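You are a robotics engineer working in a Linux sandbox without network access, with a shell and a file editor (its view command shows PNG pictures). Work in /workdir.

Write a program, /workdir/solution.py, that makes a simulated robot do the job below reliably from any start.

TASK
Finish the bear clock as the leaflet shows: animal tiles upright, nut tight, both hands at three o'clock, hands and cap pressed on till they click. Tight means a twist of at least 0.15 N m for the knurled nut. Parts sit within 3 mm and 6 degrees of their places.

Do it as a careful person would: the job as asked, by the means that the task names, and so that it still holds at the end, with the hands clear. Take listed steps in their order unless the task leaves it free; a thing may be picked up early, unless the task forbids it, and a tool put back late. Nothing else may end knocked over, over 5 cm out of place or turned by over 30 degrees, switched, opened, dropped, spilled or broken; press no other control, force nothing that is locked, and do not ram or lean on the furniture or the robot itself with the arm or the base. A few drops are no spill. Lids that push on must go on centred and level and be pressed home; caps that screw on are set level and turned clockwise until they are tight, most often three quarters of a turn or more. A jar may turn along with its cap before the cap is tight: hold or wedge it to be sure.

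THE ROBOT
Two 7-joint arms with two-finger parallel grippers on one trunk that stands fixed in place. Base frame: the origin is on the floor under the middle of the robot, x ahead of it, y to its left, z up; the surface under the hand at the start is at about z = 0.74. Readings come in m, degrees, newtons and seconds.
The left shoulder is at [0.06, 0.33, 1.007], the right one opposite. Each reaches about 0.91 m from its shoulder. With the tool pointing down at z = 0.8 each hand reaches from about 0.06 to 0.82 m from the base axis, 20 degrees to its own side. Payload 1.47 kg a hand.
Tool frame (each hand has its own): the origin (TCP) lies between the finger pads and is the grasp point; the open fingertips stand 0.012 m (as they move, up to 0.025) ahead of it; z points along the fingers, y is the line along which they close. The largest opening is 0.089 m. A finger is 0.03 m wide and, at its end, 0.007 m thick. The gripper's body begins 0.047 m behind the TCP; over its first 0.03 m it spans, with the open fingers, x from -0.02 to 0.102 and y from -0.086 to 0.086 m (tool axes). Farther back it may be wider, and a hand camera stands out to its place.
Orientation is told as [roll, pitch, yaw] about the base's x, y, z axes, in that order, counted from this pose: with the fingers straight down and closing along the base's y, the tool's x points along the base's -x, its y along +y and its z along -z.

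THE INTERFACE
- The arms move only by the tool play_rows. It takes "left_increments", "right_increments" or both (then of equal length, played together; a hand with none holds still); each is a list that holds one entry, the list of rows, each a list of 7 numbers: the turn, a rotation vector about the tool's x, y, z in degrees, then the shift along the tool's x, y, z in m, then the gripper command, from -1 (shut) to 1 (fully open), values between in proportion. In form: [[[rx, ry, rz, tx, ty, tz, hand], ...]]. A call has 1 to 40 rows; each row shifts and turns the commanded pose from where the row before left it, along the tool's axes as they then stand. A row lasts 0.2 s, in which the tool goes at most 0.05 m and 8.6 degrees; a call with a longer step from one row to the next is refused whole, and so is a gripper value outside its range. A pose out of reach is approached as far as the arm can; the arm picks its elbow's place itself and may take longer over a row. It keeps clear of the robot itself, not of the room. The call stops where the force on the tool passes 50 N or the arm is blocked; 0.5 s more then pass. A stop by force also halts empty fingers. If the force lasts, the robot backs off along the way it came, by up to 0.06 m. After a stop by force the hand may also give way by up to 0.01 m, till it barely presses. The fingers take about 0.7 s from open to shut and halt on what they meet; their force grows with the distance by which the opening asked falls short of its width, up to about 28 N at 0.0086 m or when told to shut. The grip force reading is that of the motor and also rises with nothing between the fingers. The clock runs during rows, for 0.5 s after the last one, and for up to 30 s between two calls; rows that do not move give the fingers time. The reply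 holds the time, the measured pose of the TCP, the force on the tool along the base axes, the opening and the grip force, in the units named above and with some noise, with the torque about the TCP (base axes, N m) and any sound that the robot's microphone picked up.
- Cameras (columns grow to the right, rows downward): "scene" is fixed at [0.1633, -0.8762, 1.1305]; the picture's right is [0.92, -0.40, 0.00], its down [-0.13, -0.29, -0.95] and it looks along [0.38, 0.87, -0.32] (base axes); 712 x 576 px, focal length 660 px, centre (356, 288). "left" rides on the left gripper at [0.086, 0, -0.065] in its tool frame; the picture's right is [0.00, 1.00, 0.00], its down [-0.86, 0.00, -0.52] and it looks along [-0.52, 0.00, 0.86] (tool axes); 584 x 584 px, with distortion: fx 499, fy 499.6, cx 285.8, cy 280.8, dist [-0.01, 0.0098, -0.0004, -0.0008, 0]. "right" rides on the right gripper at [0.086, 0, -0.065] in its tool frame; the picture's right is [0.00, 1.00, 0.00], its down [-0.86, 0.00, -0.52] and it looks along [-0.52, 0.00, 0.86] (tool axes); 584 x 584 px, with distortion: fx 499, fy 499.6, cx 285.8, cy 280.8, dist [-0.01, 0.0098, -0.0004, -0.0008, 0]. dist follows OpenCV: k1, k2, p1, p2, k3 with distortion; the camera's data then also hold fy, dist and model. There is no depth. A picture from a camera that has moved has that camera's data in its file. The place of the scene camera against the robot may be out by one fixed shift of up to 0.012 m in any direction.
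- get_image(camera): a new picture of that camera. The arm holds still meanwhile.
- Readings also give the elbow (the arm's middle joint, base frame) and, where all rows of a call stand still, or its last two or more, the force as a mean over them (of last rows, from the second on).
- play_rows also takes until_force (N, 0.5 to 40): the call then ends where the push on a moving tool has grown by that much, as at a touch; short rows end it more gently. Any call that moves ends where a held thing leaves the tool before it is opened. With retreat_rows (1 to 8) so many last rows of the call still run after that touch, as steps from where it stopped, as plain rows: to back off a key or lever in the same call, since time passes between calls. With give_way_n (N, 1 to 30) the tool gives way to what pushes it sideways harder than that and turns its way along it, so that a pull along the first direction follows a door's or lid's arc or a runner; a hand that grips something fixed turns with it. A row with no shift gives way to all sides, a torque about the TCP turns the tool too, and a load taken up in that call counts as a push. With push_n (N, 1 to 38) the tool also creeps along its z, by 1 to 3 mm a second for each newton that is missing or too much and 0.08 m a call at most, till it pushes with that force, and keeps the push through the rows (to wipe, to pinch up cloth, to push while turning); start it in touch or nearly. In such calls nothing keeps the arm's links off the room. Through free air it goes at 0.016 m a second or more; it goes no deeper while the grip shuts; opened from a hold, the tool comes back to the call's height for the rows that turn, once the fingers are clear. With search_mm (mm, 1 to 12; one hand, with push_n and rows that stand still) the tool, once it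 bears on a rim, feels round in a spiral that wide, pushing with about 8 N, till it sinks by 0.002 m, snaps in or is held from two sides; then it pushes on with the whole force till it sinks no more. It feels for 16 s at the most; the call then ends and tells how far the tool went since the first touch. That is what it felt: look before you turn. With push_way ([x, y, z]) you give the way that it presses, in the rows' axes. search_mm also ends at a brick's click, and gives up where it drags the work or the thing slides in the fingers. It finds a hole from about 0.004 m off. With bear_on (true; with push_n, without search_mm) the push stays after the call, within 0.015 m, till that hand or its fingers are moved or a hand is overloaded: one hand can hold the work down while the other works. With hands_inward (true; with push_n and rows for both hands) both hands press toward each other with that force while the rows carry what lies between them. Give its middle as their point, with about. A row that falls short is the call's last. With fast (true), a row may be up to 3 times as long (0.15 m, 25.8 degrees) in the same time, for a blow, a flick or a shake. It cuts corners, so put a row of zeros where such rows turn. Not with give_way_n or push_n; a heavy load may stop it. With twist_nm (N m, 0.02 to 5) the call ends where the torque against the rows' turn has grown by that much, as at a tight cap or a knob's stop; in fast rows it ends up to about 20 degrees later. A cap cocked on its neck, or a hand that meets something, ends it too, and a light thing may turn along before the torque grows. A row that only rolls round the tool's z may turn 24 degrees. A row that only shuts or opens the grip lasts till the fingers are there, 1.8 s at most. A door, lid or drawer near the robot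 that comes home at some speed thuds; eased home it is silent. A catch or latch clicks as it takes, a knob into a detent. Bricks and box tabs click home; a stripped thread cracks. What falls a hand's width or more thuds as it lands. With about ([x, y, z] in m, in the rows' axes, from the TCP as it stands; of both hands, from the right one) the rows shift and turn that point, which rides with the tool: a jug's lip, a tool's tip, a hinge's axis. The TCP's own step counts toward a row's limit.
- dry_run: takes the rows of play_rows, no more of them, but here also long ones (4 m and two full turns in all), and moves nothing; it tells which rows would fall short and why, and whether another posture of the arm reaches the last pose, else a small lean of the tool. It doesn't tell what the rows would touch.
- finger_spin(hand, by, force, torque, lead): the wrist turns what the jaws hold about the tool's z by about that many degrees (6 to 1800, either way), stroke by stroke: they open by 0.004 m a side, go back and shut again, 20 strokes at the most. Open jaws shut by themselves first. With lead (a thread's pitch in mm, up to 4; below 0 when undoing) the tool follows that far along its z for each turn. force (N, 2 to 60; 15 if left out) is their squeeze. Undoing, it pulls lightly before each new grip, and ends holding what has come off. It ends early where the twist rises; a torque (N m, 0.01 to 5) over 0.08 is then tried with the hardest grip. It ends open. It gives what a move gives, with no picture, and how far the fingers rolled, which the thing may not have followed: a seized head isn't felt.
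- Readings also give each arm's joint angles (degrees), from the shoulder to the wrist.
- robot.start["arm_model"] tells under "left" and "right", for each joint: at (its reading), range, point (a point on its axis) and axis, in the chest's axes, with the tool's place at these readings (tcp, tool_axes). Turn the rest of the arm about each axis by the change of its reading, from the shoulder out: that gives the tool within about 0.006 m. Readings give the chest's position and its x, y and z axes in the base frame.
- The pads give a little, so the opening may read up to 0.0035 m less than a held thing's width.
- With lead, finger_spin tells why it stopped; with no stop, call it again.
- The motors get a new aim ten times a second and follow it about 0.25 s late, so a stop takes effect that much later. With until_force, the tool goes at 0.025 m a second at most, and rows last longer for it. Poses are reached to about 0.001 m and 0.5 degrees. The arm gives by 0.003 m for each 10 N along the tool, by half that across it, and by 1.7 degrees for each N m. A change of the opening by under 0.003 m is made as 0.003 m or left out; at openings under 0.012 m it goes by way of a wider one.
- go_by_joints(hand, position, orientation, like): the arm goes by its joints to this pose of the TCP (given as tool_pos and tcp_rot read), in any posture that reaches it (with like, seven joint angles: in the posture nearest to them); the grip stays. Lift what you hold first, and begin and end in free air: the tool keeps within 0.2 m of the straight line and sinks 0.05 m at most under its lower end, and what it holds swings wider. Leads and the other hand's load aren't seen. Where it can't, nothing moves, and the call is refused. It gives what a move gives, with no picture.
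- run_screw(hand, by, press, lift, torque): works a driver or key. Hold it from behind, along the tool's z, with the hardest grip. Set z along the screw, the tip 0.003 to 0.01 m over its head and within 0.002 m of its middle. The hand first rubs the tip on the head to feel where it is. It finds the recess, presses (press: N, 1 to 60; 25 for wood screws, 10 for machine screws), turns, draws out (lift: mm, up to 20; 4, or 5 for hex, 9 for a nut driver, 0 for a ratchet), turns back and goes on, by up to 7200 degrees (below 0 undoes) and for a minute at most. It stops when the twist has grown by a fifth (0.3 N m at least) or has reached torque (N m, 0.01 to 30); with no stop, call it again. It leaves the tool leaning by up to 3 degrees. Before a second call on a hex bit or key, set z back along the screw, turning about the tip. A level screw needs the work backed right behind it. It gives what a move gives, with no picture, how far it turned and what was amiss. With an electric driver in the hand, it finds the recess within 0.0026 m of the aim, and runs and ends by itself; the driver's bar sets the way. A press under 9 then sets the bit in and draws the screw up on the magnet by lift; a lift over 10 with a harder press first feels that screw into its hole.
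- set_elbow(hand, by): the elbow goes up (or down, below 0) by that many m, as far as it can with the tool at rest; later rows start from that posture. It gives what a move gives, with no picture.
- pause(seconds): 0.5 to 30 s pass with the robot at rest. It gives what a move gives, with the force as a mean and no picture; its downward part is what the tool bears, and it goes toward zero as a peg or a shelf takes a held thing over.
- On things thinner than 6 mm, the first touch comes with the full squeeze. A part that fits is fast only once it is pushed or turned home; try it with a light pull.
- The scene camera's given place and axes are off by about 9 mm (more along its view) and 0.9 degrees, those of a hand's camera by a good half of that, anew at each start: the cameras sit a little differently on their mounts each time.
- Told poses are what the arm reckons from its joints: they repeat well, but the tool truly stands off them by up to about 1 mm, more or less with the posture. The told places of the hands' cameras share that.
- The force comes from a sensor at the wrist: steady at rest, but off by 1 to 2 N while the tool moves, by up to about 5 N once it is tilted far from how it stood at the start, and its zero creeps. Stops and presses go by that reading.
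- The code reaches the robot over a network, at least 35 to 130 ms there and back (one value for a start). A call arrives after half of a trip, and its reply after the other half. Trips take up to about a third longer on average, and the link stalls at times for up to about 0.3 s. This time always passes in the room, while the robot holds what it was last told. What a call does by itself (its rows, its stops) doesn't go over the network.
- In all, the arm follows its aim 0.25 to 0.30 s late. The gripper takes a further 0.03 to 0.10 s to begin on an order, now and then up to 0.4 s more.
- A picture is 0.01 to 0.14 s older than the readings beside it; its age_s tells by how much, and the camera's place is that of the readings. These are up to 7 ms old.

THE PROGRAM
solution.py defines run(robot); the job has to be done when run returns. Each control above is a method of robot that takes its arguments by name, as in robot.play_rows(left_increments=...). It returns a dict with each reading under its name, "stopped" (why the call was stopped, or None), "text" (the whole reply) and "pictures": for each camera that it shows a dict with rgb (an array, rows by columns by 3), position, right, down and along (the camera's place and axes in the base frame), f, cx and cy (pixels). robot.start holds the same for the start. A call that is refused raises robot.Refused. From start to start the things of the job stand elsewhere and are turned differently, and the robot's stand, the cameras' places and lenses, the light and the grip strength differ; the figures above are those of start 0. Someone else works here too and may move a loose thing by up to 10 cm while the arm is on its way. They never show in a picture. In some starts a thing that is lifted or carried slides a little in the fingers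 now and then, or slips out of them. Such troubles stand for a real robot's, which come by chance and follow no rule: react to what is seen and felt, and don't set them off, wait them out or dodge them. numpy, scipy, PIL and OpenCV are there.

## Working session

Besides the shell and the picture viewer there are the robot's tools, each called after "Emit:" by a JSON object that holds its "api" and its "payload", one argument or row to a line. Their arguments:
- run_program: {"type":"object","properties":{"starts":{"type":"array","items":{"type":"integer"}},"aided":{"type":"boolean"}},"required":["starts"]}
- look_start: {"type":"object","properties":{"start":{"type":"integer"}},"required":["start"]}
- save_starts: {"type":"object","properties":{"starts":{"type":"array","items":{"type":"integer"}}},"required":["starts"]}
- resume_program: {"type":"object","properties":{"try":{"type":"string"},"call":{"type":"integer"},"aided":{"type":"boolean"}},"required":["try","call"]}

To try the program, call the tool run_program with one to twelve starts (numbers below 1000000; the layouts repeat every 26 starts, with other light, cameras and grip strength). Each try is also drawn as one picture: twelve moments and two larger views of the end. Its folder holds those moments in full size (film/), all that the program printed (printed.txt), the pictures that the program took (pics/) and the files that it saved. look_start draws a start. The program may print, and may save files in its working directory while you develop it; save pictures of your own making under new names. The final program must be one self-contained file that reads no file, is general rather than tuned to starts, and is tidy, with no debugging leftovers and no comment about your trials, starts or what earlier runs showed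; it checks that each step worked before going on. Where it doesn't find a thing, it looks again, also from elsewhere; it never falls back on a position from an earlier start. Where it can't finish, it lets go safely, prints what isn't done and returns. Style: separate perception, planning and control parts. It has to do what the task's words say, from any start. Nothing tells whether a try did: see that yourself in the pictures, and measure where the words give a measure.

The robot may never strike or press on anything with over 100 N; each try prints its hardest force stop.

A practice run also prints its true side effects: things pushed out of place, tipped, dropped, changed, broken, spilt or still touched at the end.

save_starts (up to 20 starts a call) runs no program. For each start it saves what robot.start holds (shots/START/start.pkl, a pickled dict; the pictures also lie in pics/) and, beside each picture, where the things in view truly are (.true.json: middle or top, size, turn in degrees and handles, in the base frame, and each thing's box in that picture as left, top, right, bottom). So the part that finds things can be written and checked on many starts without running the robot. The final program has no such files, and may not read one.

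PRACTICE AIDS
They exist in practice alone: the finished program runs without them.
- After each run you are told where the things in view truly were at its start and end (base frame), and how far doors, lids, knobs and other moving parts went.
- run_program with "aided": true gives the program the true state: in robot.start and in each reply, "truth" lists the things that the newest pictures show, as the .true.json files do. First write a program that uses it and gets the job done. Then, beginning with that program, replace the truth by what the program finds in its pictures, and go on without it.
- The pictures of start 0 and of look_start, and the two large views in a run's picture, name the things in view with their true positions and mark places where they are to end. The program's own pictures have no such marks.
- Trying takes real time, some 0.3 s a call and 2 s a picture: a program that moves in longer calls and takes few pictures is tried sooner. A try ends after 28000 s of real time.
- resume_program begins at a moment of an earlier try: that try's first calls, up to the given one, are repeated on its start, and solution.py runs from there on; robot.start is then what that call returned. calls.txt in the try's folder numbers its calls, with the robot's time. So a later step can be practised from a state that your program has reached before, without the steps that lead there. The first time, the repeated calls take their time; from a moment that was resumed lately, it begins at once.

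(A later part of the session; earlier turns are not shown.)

```bash
cd /workdir; cat dev/src/20_perception.py
```

```text
# ======================================================================================
# Perception
# ======================================================================================

Sighting = namedtuple("Sighting", "kind pose quality")
Matches = namedtuple("Matches", "points normals pixels weights")


class View:
    """One picture of a hand camera, with the camera's pose and what blocks its sight."""

    def __init__(self, picture, mount, tool, opening):
        self.rgb = np.asarray(picture["rgb"], np.float32)
        self.told = camera_pose(picture)
        self.pose = self.told @ mount
        self.eye = self.pose[:3, 3]
        self.tool = tool
        self.fingers = finger_boxes(tool, opening)
        self.focal = np.array([picture["f"], picture.get("fy", picture["f"])], float)
        self.centre = np.array([picture["cx"], picture["cy"]], float)
        self.distortion = np.array(picture.get("dist", np.zeros(5)), float)

    def project(self, points):
        local = (points - self.eye) @ self.pose[:3, :3]
        depth = np.maximum(local[..., 2], 1e-3)
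        x, y = np.clip(local[..., 0] / depth, -2, 2), np.clip(local[..., 1] / depth, -2, 2)
        k1, k2, p1, p2, k3 = self.distortion
        r2 = np.minimum(x * x + y * y, 1.5)
        radial = 1 + r2 * (k1 + r2 * (k2 + r2 * k3))
        return self.centre + self.focal * np.stack([x * radial + 2 * p1 * x * y + p2 * (r2 + 2 * x * x),
                                                    y * radial + 2 * p2 * x * y + p1 * (r2 + 2 * y * y)], -1)

    def sees(self, points, blockers=(), border=4):
        pixels = self.project(points)
        inside = ((pixels > border) & (pixels < np.array(self.rgb.shape[1::-1]) - 1 - border)).all(-1)
        return inside & ~hidden_by([*self.fingers, *blockers], self.eye, points)

    def colours_at(self, points):
        return sample(self.rgb, self.project(points))

    def pixels_per_metre(self, point):
        return self.focal[0] / max((point - self.eye) @ self.pose[:3, 2], 0.02)

    def trace(self, contour, pose):
        """Pixels of a contour and its outward normals in the picture."""
        pixels = self.project(apply(pose, contour.points))
        along = unit(self.project(apply(pose, contour.points + 1e-4 * contour.tangents)) - pixels)
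        return pixels, np.stack([-along[:, 1], along[:, 0]], 1)


def camera_pose(picture):
    axes = np.array([picture["right"], picture["down"], picture["along"]], float).T
    return frame(picture["position"], Rotation.from_matrix(axes).as_matrix())


def sample(image, pixels):
    """Interpolated values of an image at an array of pixels."""
    shape = pixels.shape[:-1]
    flat = pixels.reshape(-1, 2).astype(np.float32)
    count = len(flat)
    flat = np.concatenate([flat, np.zeros((-count % 512 + 512, 2), np.float32)]).reshape(-1, 512, 2)
    values = cv2.remap(image, flat, None, cv2.INTER_LINEAR, borderMode=cv2.BORDER_REPLICATE)
    return values.reshape(-1, *image.shape[2:])[:count].reshape(*shape, *image.shape[2:])


def log_colour(rgb):
    return np.log(np.asarray(rgb, np.float32) + 8)


def chroma(logs):
    return np.stack([logs[..., 0] - logs[..., 1], logs[..., 2] - logs[..., 1]], -1)


# ---- Fitting a model's edges to a picture ---------------------------------------------

def match_edges(view, contour, pose, reach, blockers=()):
    """For each visible contour point, the clearest edge within `reach` pixels along its normal."""
    contour = selected(contour, view.sees(apply(pose, contour.points), blockers))
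    pixels, normals = view.trace(contour, pose)
    steps = np.arange(-2 * (int(reach) + 3), 2 * (int(reach) + 3) + 1) / 2
    line = pixels[:, None] + normals[:, None] * steps[:, None]
    aside = (normals[:, ::-1] * (1, -1))[:, None]
    profile = sum(sample(view.rgb, line + k * aside) for k in (-1, 0, 1)) / 3
    slope = np.linalg.norm(gaussian_filter1d(profile, 1.6, axis=1, order=1), axis=2)
    contrast = slope / (gaussian_filter1d(profile.mean(2), 4, axis=1) + 25)
    peaks = np.zeros_like(slope)
    peaks[:, 1:-1] = (slope[:, 1:-1] >= slope[:, :-2]) & (slope[:, 1:-1] > slope[:, 2:])
    merit = peaks * np.sqrt(contrast) * np.exp(-0.5 * (steps / reach) ** 2) * (np.abs(steps) <= reach + 0.5)
    best = np.clip(merit.argmax(1), 1, len(steps) - 2)
    rows = np.arange(len(best))
    before, top, after = slope[rows, best - 1], slope[rows, best], slope[rows, best + 1]
    offset = steps[best] + 0.25 * (before - after) / np.minimum(before - 2 * top + after, -1e-6)
    weights = np.clip((contrast[rows, best] - 0.008) / 0.025, 0, 1) * (merit[rows, best] > 0)
    return Matches(contour.points, normals, pixels + normals * np.clip(offset, -reach - 1, reach + 1)[:, None], weights)


def align(view, guess, match, spread, reaches, axes=np.eye(4)):
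    """The pose near `guess` that best explains the matches, and the share of them that agree with it.

    `spread` tells how far the guess may be off: three shifts (mm) and three turns (degrees), along
    and about `axes`, which are given in the thing's own frame.
    """
    spread = np.concatenate([MM * np.array(spread[:3]), np.radians(spread[3:])])
    pivot, back, delta = guess @ axes, inverse(axes), np.zeros(6)
    for reach in reaches:
        found = match(pivot @ nudge(delta) @ back, reach)
        if len(found.points) < 12:
            return guess, 0.0

        def misfit(d):
            return ((view.project(apply(pivot @ nudge(d) @ back, found.points)) - found.pixels) * found.normals).sum(1)

        error = misfit(delta)
        slopes = np.stack([(misfit(delta + 1e-5 * axis) - error) / 1e-5 for axis in np.eye(6)], 1)
        for _ in range(5):
            weighted = slopes.T * (found.weights / (1 + (error / (0.5 * reach)) ** 2) ** 2)
            step = -np.linalg.solve(weighted @ slopes + np.diag(spread ** -2), weighted @ error + delta / spread ** 2)
            delta = delta + step
            error = error + slopes @ step
    return pivot @ nudge(delta) @ back, float(np.mean(np.minimum(found.weights, 1) * (np.abs(error) < 1.0)))


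# ---- The clock ------------------------------------------------------------------------

def spot_clock(view):
    """Rough pose of the clock from its wooden ring and pale dial, or None. Its 12 is the far numeral."""
    cell = 0.002
    xy = grid(np.arange(0.25, 1.05, cell), np.arange(-0.45, 0.45, cell))
    points = at_height(xy, TABLE_Z + CLOCK_HEIGHT)
    tint = chroma(log_colour(view.colours_at(points)))
    seen = view.sees(points)
    tint -= np.median(tint[seen & (np.linalg.norm(tint, axis=-1) < 0.25)], 0)
    wood = (((tint[..., 0] > 0.12) & (tint[..., 1] < -0.10)) * 2.0 - 1) * seen
    radius = np.linalg.norm(grid(*[np.arange(-75, 76) * cell] * 2), axis=-1)
    pattern = np.select([radius < DIAL_RADIUS, radius < CLOCK_RADIUS, radius < 0.15], [-1.0, 1.0, -1.0])
    score = cv2.filter2D(wood, -1, pattern / np.abs(pattern).sum(), borderType=cv2.BORDER_CONSTANT)
    if score.max() < 0.5:
        return None
    centre = points[np.unravel_index(score.argmax(), score.shape)]
    poses = [flat_pose(*centre, yaw) for yaw in np.arange(-15, 15, 0.5)]
    ink = at_height((NUMERALS[:, None] + circle(0.0025, 8)).reshape(-1, 2), 0)
    return min(poses, key=lambda pose: log_colour(view.colours_at(apply(pose, ink))).mean())


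def match_numerals(view, pose, blockers):
    """The centre of the ink of each numeral that is wholly in sight."""
    patch = grid(*[np.arange(-0.0125, 0.0126, 0.0003)] * 2).reshape(-1, 2)
    patch = patch[np.linalg.norm(patch, axis=1) < 0.0125]
    rim = np.linalg.norm(patch, axis=1) > 0.0115
    basis = at_height(patch, 1.0)
    points, pixels = [], []
    for centre in at_height(NUMERALS, DIAL_HEIGHT):
        area = apply(pose, centre + at_height(patch, 0))
        if not view.sees(area[rim][::8], blockers, border=1).all():
            continue
        grey = view.colours_at(area).mean(1)
        paper = grey > 0.85 * np.percentile(grey, 70)
        grey = grey / (basis @ np.linalg.lstsq(basis[paper], grey[paper], rcond=None)[0])
        ink = np.clip(0.85 - grey, 0, None)
        if grey[rim].min() > 0.75 and ink.mean() > 0.01:
            points += [centre] * 2
            pixels += [view.project(ink @ area / ink.sum())] * 2
    count = len(points)
    return Matches(np.reshape(points, (-1, 3)), np.tile(np.eye(2), (count // 2, 1)), np.reshape(pixels, (-1, 2)),
                   np.full(count, 12.0))


def clock_contour():
    square = np.array([(1, -1), (1, 1), (-1, 1), (-1, -1)]) * POCKET_HALF
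    pockets = [flat_contour(pocket_centre(hour) + square, 0, 24) for hour in range(12)]
    return joined(flat_contour(circle(DIAL_RADIUS, 360), DIAL_HEIGHT, 120), *pockets)


CLOCK_CONTOUR = clock_contour()


def fit_clock(view, guess, blockers, rough=False):
    """The clock's exact pose in this view, or None. `rough` allows for a poor guess and camera pose."""
    scale = view.pixels_per_metre(guess[:3, 3]) * MM

    def match(pose, reach):
        edges = match_edges(view, CLOCK_CONTOUR, pose, reach, blockers)
        return Matches(*map(np.concatenate, zip(edges, match_numerals(view, pose, blockers))))

    if rough:
        guess, _ = align(view, guess, lambda pose, reach: match_edges(
            view, selected(CLOCK_CONTOUR, slice(120)), pose, reach, blockers),
            (8, 8, 4, 0.3, 0.3, 1), (10 * scale, 5 * scale))
        pose, quality = align(view, guess, match, (4, 4, 5, 1, 1, 2), (4 * scale, 2 * scale, 3, 2, 1.5))
    else:
        pose, quality = align(view, guess, match, (1.5, 1.5, 0.7, 0.1, 0.1, 0.3), (2 * scale, 3, 1.5))
    return pose if quality > 0.45 else None


def calibrate(shots):
    """How the camera sits on its mount, and the clock's pose, from (told camera pose, clock in the camera) pairs."""
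    probe = at_height(circle(0.1, 4), 0)

    def unpack(x):
        return nudge(x[:6]), flat_pose(x[6], x[7], x[8], np.degrees(x[9]))

    def misfit(x):
        mount, clock = unpack(x)
        errors = [apply(told @ mount @ seen, probe) - apply(clock, probe) for told, seen in shots]
        priors = [x[:3] / 0.005, x[3:6] / 0.01, [(x[8] - TABLE_Z - CLOCK_HEIGHT) / 0.0003]]
        return np.concatenate([np.ravel(errors) / 0.0004, *priors])

    first = shots[0][0] @ shots[0][1]
    result = least_squares(misfit, np.r_[np.zeros(6), first[:3, 3], np.radians(yaw_of(first))], x_scale=1e-3)
    return (*unpack(result.x), float(np.abs(result.fun[:-7]).max() * 0.0004))


# ---- The leaflet ----------------------------------------------------------------------

def find_leaflet(views, clock):
    """The leaflet's pose from where its bright paper begins, at the lower edge and at the sides, or None."""
    blockers = [Box(clock, (-0.135, -0.135, -CLOCK_HEIGHT), (0.135, 0.135, 0.002))]
    table = apply(clock, at_height(grid(np.arange(0, 0.15, 0.01), np.arange(-0.3, 0.3, 0.01)), -CLOCK_HEIGHT))
    papers = []
    for view in views:
        seen = view.sees(table, blockers)
        if seen.sum() > 30:
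            level = np.median(log_colour(view.colours_at(table[seen])).mean(-1))
            papers.append((view, np.clip((log_colour(view.rgb).mean(-1) - level - 0.15) / 0.2, 0, 1)))

    def on_sheet(y, z):
        return np.stack(np.broadcast_arrays(LEAFLET_SLOPE * z, y, z), -1).reshape(-1, 3)

    def paper_share(poses, points):
        points = np.array([apply(pose, points) for pose in poses])
        total, count = np.zeros(len(poses)), np.full(len(poses), 5.0)
        for view, paper in papers:
            seen = view.sees(points, blockers)
            total += (sample(paper, view.project(points)) * seen).sum(1)
            count += seen.sum(1)
        return total / count

    def best_of(poses, inside, outside):
        score = paper_share(poses, inside) - paper_share(poses, outside)
        return poses[int(score.argmax())] if score.max() > 0.4 else None

    across, band = np.linspace(-0.2, 0.2, 21)[:, None], np.arange(0.001, 0.016, 0.002)
    poses = [clock @ flat_pose(ahead, 0, -CLOCK_HEIGHT, yaw)
             for ahead in np.arange(0.12, 0.28, 0.002) for yaw in np.arange(-15, 15.1)]
    edge = best_of(poses, on_sheet(across, band), on_sheet(across, -band))
    if edge is None:
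        return None
    sides, z = np.repeat([1, -1], 8)[:, None], np.tile(np.linspace(0.005, 0.06, 8), 2)[:, None]
    poses = [edge @ frame((0, y, 0)) for y in np.arange(-0.16, 0.16, 0.002)]
    return best_of(poses, on_sheet(sides * (LEAFLET_HALF_WIDTH - band), z), on_sheet(sides * (LEAFLET_HALF_WIDTH + band), z))


# ---- The parts ------------------------------------------------------------------------

TABLE_TINT = np.array([-0.04, 0.08], np.float32)
FACE_CELL = 0.00075
FACE_GRID = grid(*[np.arange(-18, 19) * FACE_CELL] * 2)
FACE_MASK = np.linalg.norm(FACE_GRID, axis=-1) < 0.0132


def likeness(tint, kind):
    """From 0 to 1, how well tints (taken against the table's) agree with a kind's colour."""
    own = chroma(log_colour(kind.colour)) - TABLE_TINT
    along = tint @ own / (own @ own)
    aside = np.abs(tint @ (own[::-1] * (1, -1))) / (own @ own)
    return np.clip((along - 0.2 - 1.5 * aside) / 0.25, 0, 1).astype(np.float32)


def normalised(patches):
    """Face patches as unit vectors, without their mean colour and the slope of the light."""
    basis = np.linalg.qr(at_height(FACE_GRID[FACE_MASK], 1.0))[0].astype(np.float32)
    patches = patches - (patches @ basis) @ basis.T
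    return unit(patches.reshape(len(patches), -1))


@lru_cache(None)
def face_patterns():
    """Every tile's face at every tenth degree: the labels (kind, yaw) and the normalised patches."""
    labels, patches = [], []
    for kind in TILES:
        canvas = np.full((300, 300, 3), kind.colour, np.float32)
        for mark in kind.marks:
            cv2.fillPoly(canvas, [np.round(mark_outline(mark) * 1e4 + 150).astype(np.int32)], mark[-1])
        canvas = cv2.GaussianBlur(canvas, None, 7)
        for yaw in range(0, int(kind.symmetry), 10):
            labels.append((kind, yaw))
            patches.append(log_colour(sample(canvas, FACE_GRID[FACE_MASK] @ turn("z", yaw)[:2, :2] * 1e4 + 150)).T)
    return labels, normalised(np.array(patches))


def read_face(view, place, reach=8):
    """The tile whose face best matches the picture near a place (the pose of a foot)."""
    size = FACE_GRID.shape[0]
    xy = grid(*[np.arange(-(size // 2) - reach, size // 2 + reach + 1) * FACE_CELL] * 2)
    blur = max(0.3, 0.5 * FACE_CELL * view.pixels_per_metre(place[:3, 3]))
    pixels = view.project(apply(place, at_height(xy, 0.0133)))
    logs = log_colour(sample(cv2.GaussianBlur(view.rgb, None, blur), pixels))
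    windows = np.lib.stride_tricks.sliding_window_view(logs, (size, size), axis=(0, 1))[..., FACE_MASK]
    labels, patterns = face_patterns()
    scores = normalised(windows.reshape(-1, *windows.shape[2:])) @ patterns.T
    spot, label = np.unravel_index(scores.argmax(), scores.shape)
    x, y = (np.array(divmod(spot, 2 * reach + 1)) - reach) * FACE_CELL
    kind, yaw = labels[label]
    return Sighting(kind, place @ flat_pose(x, y, 0, yaw), float(scores.max()))


def search_outline(view, mask, kind, place, reach):
    """The pose near a place at which a part's outline best encloses its colour in `mask`."""
    best = Sighting(kind, place, -1.0)
    shifts = at_height(grid(*[np.arange(-reach, reach + 1e-6, 0.0012)] * 2).reshape(-1, 2), 0)
    moved = view.project(apply(place, shifts)) - view.project(place[:3, 3])
    band = 0.0016 * view.pixels_per_metre(place[:3, 3])
    for yaw in np.arange(0, max(kind.symmetry, 1), 4):
        pose = place @ flat_pose(0, 0, 0, yaw) @ frame((-0.4 * kind.blade, 0, 0))
        outline, _ = part_contours(kind, apply(inverse(pose), view.eye))
        pixels, normals = view.trace(outline, pose)
        pixels = pixels + moved[:, None]
        scores = (sample(mask, pixels - band * normals) - sample(mask, pixels + band * normals)).mean(1)
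        if scores.max() > best.quality:
            best = Sighting(kind, shifted(pose, *(place[:3, :3] @ shifts[scores.argmax()])), float(scores.max()))
    return best


def fit_part(view, kind, guess, spread, blockers=(), reach=0.0015, axes=np.eye(4)):
    """A part's exact pose near a guess, with the share of its edges that were found."""
    def match(pose, pixels):
        return match_edges(view, joined(*part_contours(kind, apply(inverse(pose), view.eye))), pose, pixels, blockers)

    first = max(2.5, reach * view.pixels_per_metre(guess[:3, 3]))
    return Sighting(kind, *align(view, guess, match, spread, np.geomspace(first, 1.5, 4), axes))


RESTING = (3, 3, 0.2, 0.1, 0.1, 8)               # spread of a part that lies on a known surface


def peaks_of(image, size, least):
    smooth = cv2.GaussianBlur(cv2.blur(image, (size, size)), None, 2)
    spots = np.argwhere((smooth >= cv2.dilate(smooth, np.ones((size, size)))) & (smooth > least))
    kept = []
    for spot in spots:
        if all(np.linalg.norm(spot - other) > size for other in kept):
            kept.append(spot)
    return [tuple(spot) for spot in kept]


def find_parts(view, xs, ys, free):
    """All parts that lie on the table within the ranges xs, ys. `free` tells which points show bare table."""
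    cell = 0.0015
    points = at_height(grid(np.arange(*xs, cell), np.arange(*ys, cell)), TABLE_Z + 0.009)
    seen = view.sees(points) & free(points)
    if seen.sum() < 400:
        return []
    logs = log_colour(cv2.GaussianBlur(view.rgb, None, 0.7))
    top = sample(logs, view.project(points))
    table = np.median(top[seen], 0)
    top = np.where(seen[..., None], top, table)
    light = cv2.medianBlur(np.clip(40 * top.mean(-1), 0, 255).astype(np.uint8), 41) / 40
    tint = chroma(top - table)
    striking = np.maximum(np.clip((np.linalg.norm(tint, axis=-1) - 0.15) / 0.1, 0, 1),
                          np.clip((top.mean(-1) - light - 0.12) / 0.15, 0, 1)).astype(np.float32)
    found = []

    def accept(sighting):
        sighting = fit_part(view, sighting.kind, sighting.pose, RESTING)
        outline = apply(sighting.pose, part_contours(sighting.kind, apply(inverse(sighting.pose), view.eye))[0].points)
        if sighting.quality > 0.4 and view.sees(outline).mean() > 0.85:
            found.append(sighting)

    def unclaimed(point):
        return not any(hidden_by(part_boxes(s.kind, s.pose), view.eye, point[None])[0] for s in found)

    for spot in peaks_of(striking, 15, 0.45):
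        face = read_face(view, frame(toward_eye(view, points[spot], TABLE_Z + 0.011) * (1, 1, 0) + (0, 0, TABLE_Z)))
        if face.quality > 0.6 and unclaimed(points[spot]):
            accept(face)
    for kind in FITTINGS:
        mask = likeness(chroma(logs - table), kind)
        size = int((0.6 * kind.blade or kind.width) / cell) | 1
        for spot in peaks_of(likeness(tint, kind), size, 0.1 if kind.blade else 0.4):
            if unclaimed(points[spot]):
                middle = toward_eye(view, points[spot], TABLE_Z + (0.003 if kind.blade else kind.height / 2))
                place = frame((*middle[:2], TABLE_Z))
                outline = search_outline(view, mask, kind, place, 0.004 + 0.25 * kind.blade)
                if outline.quality > 0.55:
                    accept(outline)
    return found


def toward_eye(view, point, z):
    """The point at height z on the line of sight through a point."""
    return point + (view.eye - point) * (z - point[..., 2:]) / (view.eye[2] - point[..., 2:])


def fit_held(view, kind, held):
    """Where a part is in the fingers, given where it was. Between the pads it can only slide, pitch and spin."""
    across = unit(inverse(held)[:3, 1] * (1, 1, 0))
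    axes = frame((0, 0, kind.height / 2), np.array([np.cross(across, (0, 0, 1)), across, (0, 0, 1)]).T)
    spin = 4 if kind.blade else 1
    guess = view.tool @ held
    best = fit_part(view, kind, guess, (1.0, 0.3, 1.0, 0.3, 1.5, spin), axes=axes)
    return best._replace(pose=inverse(view.tool) @ best.pose)
```

```bash
cd /workdir; cat dev/src/30_planning.py
```

```text
# ======================================================================================
# Planning
# ======================================================================================

@dataclass
class Scene:
    """What is known of the table."""
    clock: np.ndarray
    leaflet: np.ndarray = None
    loose: list = field(default_factory=list)    # sightings of the parts that lie about
    done: list = field(default_factory=list)     # steps whose part is in its place

    def furniture(self):
        x, y = self.clock[:2, 3]
        boxes = [Box(frame(), (-2, -2, 0), (2, 2, TABLE_Z)),
                 Box(frame(), (x + ROOM_AHEAD, -2, 0), (2, 2, 2)),
                 Box(frame(), (-2, y + ROOM_LEFT, 0), (2, 2, 2)),
                 Box(frame(), (-2, -2, 0), (2, y - ROOM_RIGHT, TABLE_Z + 0.08))]
        half = LEAFLET_HALF_WIDTH if self.leaflet is not None else 0.31
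        foot = self.leaflet if self.leaflet is not None else frame((x + 0.14, y, TABLE_Z))
        sheet = foot @ frame(rotation=turn("y", np.degrees(np.arctan(LEAFLET_SLOPE))))
        return [*boxes, Box(sheet, (-0.003, -half, 0), (0.2, half, LEAFLET_HEIGHT * np.hypot(1, LEAFLET_SLOPE)))]

    def clock_body(self):
        ears = [cylinder(self.clock @ frame((*ear, 0)), EAR_RADIUS, -CLOCK_HEIGHT, 0) for ear in EARS]
        return [cylinder(self.clock, CLOCK_RADIUS, -CLOCK_HEIGHT, 0), *ears]

    def on_clock(self, margin=0.0015):
        parts = [box for step in self.done for box in part_boxes(step.kind, self.clock @ step.seat, margin)]
        return [cylinder(self.clock, 0.003 + margin, 0, SPINDLE_HEIGHT), *parts]

    def obstacles(self, apart_from=None):
        parts = [box for part in self.loose if part is not apart_from for box in part_boxes(part.kind, part.pose, 0)]
        return [*self.furniture(), *self.clock_body(), *self.on_clock(0), *parts]


# ---- The arm's reach and bulk ---------------------------------------------------------

class Kinematics:
    """One arm's chain. Postures are planned with the third joint at zero, which keeps the elbow up."""

    def __init__(self, model, chest):
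        self.zero = np.radians(model["at"])
        self.points = apply(chest, model["point"])
        self.axes = unit(np.array(model["axis"], float) @ chest[:3, :3].T)
        self.tool = chest @ frame(model["tcp"], Rotation.from_matrix(np.array(model["tool_axes"]).T).as_matrix())
        self.shoulder = self.points[1]

    def forward(self, postures):
        """Tool poses, joint places and joint axes for rows of joint angles."""
        angles = np.radians(postures) - self.zero
        moved = np.tile(np.eye(4), (len(angles), 1, 1))
        points, axes = [], []
        for point, axis, angle in zip(self.points, self.axes, angles.T):
            points.append(moved[:, :3, :3] @ point + moved[:, :3, 3])
            axes.append(moved[:, :3, :3] @ axis)
            moved[:, :3, :3] = moved[:, :3, :3] @ Rotation.from_rotvec(np.outer(angle, axis)).as_matrix()
            moved[:, :3, 3] = points[-1] - moved[:, :3, :3] @ point
        return moved @ self.tool, np.stack(points, 1), np.stack(axes, 1)

    def inverse(self, poses):
        """Joint angles for tool poses, and which of the poses they reach."""
        wrist = poses[:, :3, 3] - 0.25 * poses[:, :3, 2] - self.shoulder
        postures = np.tile([0.0, 20, 0, 100, 0, 75, 0], (len(poses), 1))
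        postures[:, 0] = np.degrees(np.arctan2(wrist[:, 1], wrist[:, 0])) * np.sign(self.axes[0, 2])
        tools, _, axes = self.forward(postures)
        rest = tools[:, :3, :3].transpose(0, 2, 1) @ poses[:, :3, :3]
        roll = np.degrees(np.arctan2(rest[:, 1, 0] - rest[:, 0, 1], rest[:, 0, 0] + rest[:, 1, 1]))
        postures[:, 6] = roll * np.sum(axes[:, 6] * tools[:, :3, 2], 1)
        free = [0, 1, 3, 4, 5, 6]
        for _ in range(20):
            tools, points, axes = self.forward(postures)
            twist = Rotation.from_matrix(poses[:, :3, :3] @ tools[:, :3, :3].transpose(0, 2, 1)).as_rotvec()
            error = np.concatenate([poses[:, :3, 3] - tools[:, :3, 3], 0.3 * twist], 1)
            slopes = np.concatenate([np.cross(axes, tools[:, None, :3, 3] - points), 0.3 * axes], 2)[:, free]
            step = np.linalg.solve(slopes @ slopes.transpose(0, 2, 1) + 1e-4 * np.eye(6), slopes @ error[..., None])[..., 0]
            postures[:, free] += np.degrees(step) / np.maximum(1, 2 * np.abs(step).max(1, keepdims=True))
            postures[:, 3] = np.maximum(postures[:, 3], 25)
        return wrap(postures), np.linalg.norm(error, axis=1) < 0.0005

    def strain(self, poses):
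        """Postures for tool poses, and a cost that grows toward a straight elbow or wrist and the roll's ends."""
        postures, reached = self.inverse(poses)
        elbow, swivel, wrist, roll = postures[:, 3], np.abs(postures[:, 4]), postures[:, 5], np.abs(postures[:, 6])
        excess = np.stack([(55 - elbow) / 23, (elbow - 150) / 20, (swivel - 60) / 50, (30 - wrist) / 18,
                           (wrist - 140) / 20, (roll - 110) / 45], 1).clip(0)
        return postures, np.where(reached & (excess.max(1) < 1), (excess ** 2).sum(1), np.inf)

    def clearance(self, postures, opening, obstacles, load=()):
        """The least gap between the obstacles and the arm, its gripper and what that holds."""
        tools, joints, _ = self.forward(postures)
        balls = np.array([*gripper_balls(opening), *((*point, 0) for point in load)])
        centres = np.einsum("nij,kj->nki", tools[:, :3, :3], balls[:, :3]) + tools[:, None, :3, 3]
        forearm = joints[:, 3:4] + (joints[:, 5:6] - joints[:, 3:4]) * np.linspace(0, 1, 5)[:, None]
        radii = np.concatenate([balls[:, 3], np.full(5, 0.075)])
        return (distance_to(obstacles, np.concatenate([centres, forearm], 1)) - radii).min(1)


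def gripper_balls(opening):
    """Balls (x, y, z, radius) that enclose the gripper: tightly at the fingertips, amply farther back."""
    tip, inner = fingertip_reach(opening), opening / 2
    finger = [(x, inner + y, tip - back, 0) for x in np.linspace(-PAD_HALF_WIDTH, PAD_HALF_WIDTH, 5)
              for y, back in ((0, 0), (0.007, 0), (0.007, 0.008))]
    finger += [(x, inner + 0.005, tip - back, 0.009) for x in (-0.008, 0.008) for back in (0.016, 0.028)]
    finger += [(x, inner + 0.012, -0.023, 0.014) for x in (-0.007, 0.007)]
    finger += [(0, inner + 0.024, -0.050, 0.028), (0, 0.030, -0.080, 0.034)]
    body = [(0, 0, -0.115, 0.052), (0, 0, -0.165, 0.055), (0, 0, -0.225, 0.060),
            (0.092, 0, -0.081, 0.031), (0.060, 0, -0.110, 0.025), (-0.045, 0, -0.088, 0.027), (-0.045, 0, -0.112, 0.027)]
    return [*finger, *((x, -y, z, radius) for x, y, z, radius in finger), *body]


def rest_pose(side):
    """Where an arm waits; side is 1 for the left one and -1 for the right."""
    return tool_pose((0.32, 0.34 * side, TABLE_Z + 0.29), 0, 0)


def rest_space(side):
    return Box(rest_pose(side) @ frame(rotation=turn("x", 180)), (-0.4, -0.09, -0.04), (0.13, 0.09, 0.5), 0.05)


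def tool_pose(position, heading, tilt):
    """Fingers down with the camera toward `heading`; a positive tilt leans the fingers toward the camera."""
    return frame(position, turn("z", heading) @ turn("y", -tilt) @ np.diag([1.0, -1.0, -1.0]))


# ---- Routes ---------------------------------------------------------------------------

def plan_route(chain, start, goal, opening, obstacles, load=()):
    """Postures that lead from the tool pose start to goal, as low as the obstacles allow, or None."""
    ends, reached = chain.inverse(np.array([start, goal]))
    if not reached[1]:
        return None
    margin = min(0.018, chain.clearance(ends, opening, obstacles, load).min() - 0.002)
    for pull, level in product((0.0, 0.10, 0.20), TABLE_Z + np.array([0.0, 0.10, 0.13, 0.17, 0.22, 0.32])):
        rise, fall = (shifted(end, z=max(0, level - end[2, 3])) for end in (start, goal))
        detour = [shifted(rise, -pull), shifted(fall, -pull)] if pull else []
        for corners in ([rise, *detour], [*detour, fall], [rise, *detour, fall]):
            postures, reached = chain.inverse(np.array([*corners, goal]))
            path = [ends[0]]
            for posture in postures:
                if np.abs(posture - path[-1]).max() > 0.01:
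                    path.append(posture)
            steps = [np.linspace(a, b, 2 + int(np.abs(b - a).max() / 1.5)) for a, b in zip(path, path[1:])]
            if reached.all() and chain.clearance(np.concatenate([ends, *steps]), opening, obstacles, load).min() >= margin:
                return path[1:]
    return None


def plan_viewpoint(chain, obstacles, target, distance, heading, tilt):
    """A tool pose near the wished heading and tilt whose camera looks at the target, or None.

    The heading counts from the direction in which the arm reaches out.
    """
    outward = np.degrees(np.arctan2(*(np.asarray(target) - chain.shoulder)[1::-1]))
    poses, costs = [], []
    for more_heading in range(-60, 61, 15):
        for more_tilt in range(-30, 21, 10):
            pose = tool_pose((0, 0, 0), outward + heading + more_heading, tilt + more_tilt)
            poses.append(shifted(pose, *(target - apply(pose, CAMERA_PLACE + distance * CAMERA_VIEW))))
            costs.append((more_heading / 30) ** 2 + (more_tilt / 15) ** 2)
    postures, strain = chain.strain(np.array(poses))
    costs = np.where(chain.clearance(postures, FULL_OPENING, obstacles) > 0.025, costs + 2 * strain, np.inf)
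    return poses[int(costs.argmin())] if np.isfinite(costs.min()) else None


# ---- Grasps ---------------------------------------------------------------------------

HOVER = 0.045                                    # height over a grasp from which the camera checks it
JAW_PLAY = 0.011                                 # how much wider than a part the fingers open
ANY_TILT = (0, 10, 20, 27, 33, 38, 42, 46, 52, -10, -20)

# The arm takes the part with the tool at `grasp` in the part's frame, and carries it to the pose `target`.
Transfer = namedtuple("Transfer", "arm part grasp target cost")


def grasp_pose(kind, heading, tilt, tip_height):
    """The tool in a part's frame, such that the lowest corners of the pads are tip_height over its foot."""
    pose = tool_pose((0, 0, 0), heading, tilt)
    tip = fingertip_reach(kind.width)
    middle = apply(pose, (-0.9 * PAD_HALF_WIDTH * np.tanh(tilt / 20), 0, tip))
    lowest = apply(pose, (-PAD_HALF_WIDTH * np.sign(tilt), 0, tip))
    return shifted(pose, -middle[0], -middle[1], tip_height - lowest[2])


def grasp_choices(kind, tilts, tip_height, skews):
    """Grasps on a part, and a cost for each. With no skew the pads lie flat on it."""
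    first, step = {"tile": (0, 90), "rosette": (22.5, 45), "nut": (15, 30)}.get(kind.shape, (0, 15))
    grasps, costs = [], []
    for heading, skew, tilt in product(np.arange(first, 360, step), skews, tilts):
        grasps.append(grasp_pose(kind, heading + skew, tilt, tip_height))
        blade_hidden = (1 - np.cos(np.radians(heading))) / 4 + abs(np.sin(np.radians(heading))) if kind.blade else 0
        costs.append((tilt / (35 if tilt > 0 else 15)) ** 2 + abs(skew) / 10 + blade_hidden)
    return np.array(grasps), np.array(costs)


def centred_between_pads(kind, held):
    """A part's pose in the tool once the closing pads have centred it and, if it has flats, squared it."""
    if kind.shape in ("tile", "rosette"):
        across = np.degrees(np.arctan2(held[1, 1], held[1, 0]))
        held = held @ flat_pose(0, 0, 0, wrap(across - (22.5 if kind is ROSETTE else 0), 45 if kind is ROSETTE else 90))
    return shifted(held, y=-held[1, 3])


def jaw_opening(kind, grasp):
    """How wide the fingers open for a grasp."""
    across = np.abs(grasp[:2, 1]).sum() if kind.shape == "tile" else 1.0
    return kind.width * (0.3 + 0.7 * across) + JAW_PLAY


def rate_poses(chain, poses, opening, obstacles):
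    """The cost of lowering the tool to each pose, with the roll it takes; infinite where that cannot be done."""
    _, first, repeats = np.unique(np.round(poses.reshape(len(poses), -1), 5) + 0.0, axis=0,
                                  return_index=True, return_inverse=True)
    poses = poses[first]
    postures, costs = chain.strain(poses)
    fit = np.flatnonzero(np.isfinite(costs))
    if len(fit):
        above, strain = chain.strain(np.array([shifted(pose, z=HOVER + 0.015) for pose in poses[fit]]))
        gaps = [chain.clearance(postures[fit] + share * (above - postures[fit]), opening, obstacles)
                for share in (0, 0.15, 0.5, 1)]
        cramped = np.clip(1 - gaps[1] / 0.009, 0, 1)
        costs[fit] += np.where(np.min(gaps, 0) > 0.0004, 0.3 * strain + 3 * cramped ** 2, np.inf)
    return costs[repeats.ravel()], postures[repeats.ravel(), 6]


def plan_transfer(arms, scene, part, targets, tilts, tip_height, skews=(0,)):
    """The cheapest way for one arm to carry a part to one of the target poses, or None."""
    kind, best = part.kind, None
    grasps, awkward = grasp_choices(kind, tilts, tip_height, skews)
    opening = max(jaw_opening(kind, grasp) for grasp in grasps)
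    for arm in arms:
        obstacles = [*scene.obstacles(apart_from=part), arm.keep_out]
        pick, pick_roll = rate_poses(arm.chain, part.pose @ grasps, opening, obstacles)
        usable = np.flatnonzero(np.isfinite(pick))
        if not len(usable):
            continue
        places = (np.array(targets)[:, None] @ grasps[usable]).reshape(-1, 4, 4)
        place, place_roll = (values.reshape(len(targets), -1)
                             for values in rate_poses(arm.chain, places, opening, obstacles))
        costs = (pick + awkward)[usable] + place + np.abs(place_roll - pick_roll[usable]) / 600
        target, grasp = np.unravel_index(costs.argmin(), costs.shape)
        cost = costs.min() + 3 * gap_between(part.pose, targets[target])
        if np.isfinite(cost) and (best is None or cost < best.cost):
            best = Transfer(arm, part, grasps[usable[grasp]], targets[target], cost)
    return best


def plan_seating(arms, scene, part, step):
    """A transfer straight to the part's seat. What is screwed or pressed on needs an upright tool."""
    kind = step.kind
    targets = [scene.clock @ step.seat @ flat_pose(0, 0, 0, yaw) for yaw in np.arange(0, 360, kind.symmetry or 15)]
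    tilts = ANY_TILT if kind.shape in ("tile", "rosette") else (0,)
    tip_height = {"tile": POCKET_DEPTH + 0.0008, "rosette": 0.0025, "hand": 0.0035}.get(kind.shape, 0.003)
    return plan_transfer(arms, scene, part, targets, tilts, tip_height)


def nearest_twin(kind, pose, reference):
    """The same resting pose of a symmetric part, told with the turn nearest to the reference's."""
    off = yaw_of(inverse(reference) @ pose)
    return pose @ flat_pose(0, 0, 0, (wrap(off, kind.symmetry) if kind.symmetry else 0) - off)


def free_spot(scene, kind, near, apart_from=None):
    """The place on the bare table, near a wished one, that has room for a part and the fingers round it."""
    x, y = scene.clock[:2, 3]
    spots = at_height(grid(np.arange(x - ROOM_BEHIND + 0.07, x + 0.1, 0.01), np.arange(y - 0.35, y + 0.35, 0.01)), TABLE_Z)
    spots = spots.reshape(-1, 3)
    room = distance_to(scene.obstacles(apart_from)[1:], spots + (0, 0, MM))
    wanted = max(0.055, kind.blade + 0.015)
    return spots[np.argmin(np.linalg.norm(spots[:, :2] - near, axis=1) + 20 * np.maximum(wanted - room, 0))]


def plan_staging(arms, scene, part, step):
    """A transfer to a place on the table from which the part can be seated, or None."""
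    kind, best = part.kind, None
    spot = free_spot(scene, kind, (scene.clock[0, 3] - 0.22, 0), part)
    others = Scene(scene.clock, scene.leaflet, [other for other in scene.loose if other is not part], scene.done)
    for yaw in np.arange(0, kind.symmetry or 1, 45):
        staged = part._replace(pose=flat_pose(*spot, yaw))
        second = plan_seating(arms, others, staged, step)
        targets = [staged.pose @ flat_pose(0, 0, 0, more) for more in np.arange(0, 360, kind.symmetry or 15)]
        first = second and (plan_transfer(arms, scene, part, targets, ANY_TILT, 0.003)
                            or plan_transfer(arms, scene, part, targets, ANY_TILT, 0.003, range(-36, 37, 6)))
        if first and (best is None or first.cost + second.cost < best.cost):
            best = first._replace(cost=first.cost + second.cost)
    return best


def plan_step(arms, scene, step):
    """The next transfer for a step, and whether it ends in the seat; (None, False) if there is none."""
    def cheapest(planner):
        plans = [planner(arms, scene, part, step) for part in scene.loose if part.kind is step.kind]
        return min(filter(None, plans), key=lambda plan: plan.cost, default=None)

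    direct = cheapest(plan_seating)
    if direct and direct.cost < 3.5:
        return direct, True
    staging = cheapest(plan_staging)
    if direct and (staging is None or direct.cost < staging.cost + 1):
        return direct, True
    return staging, False
```

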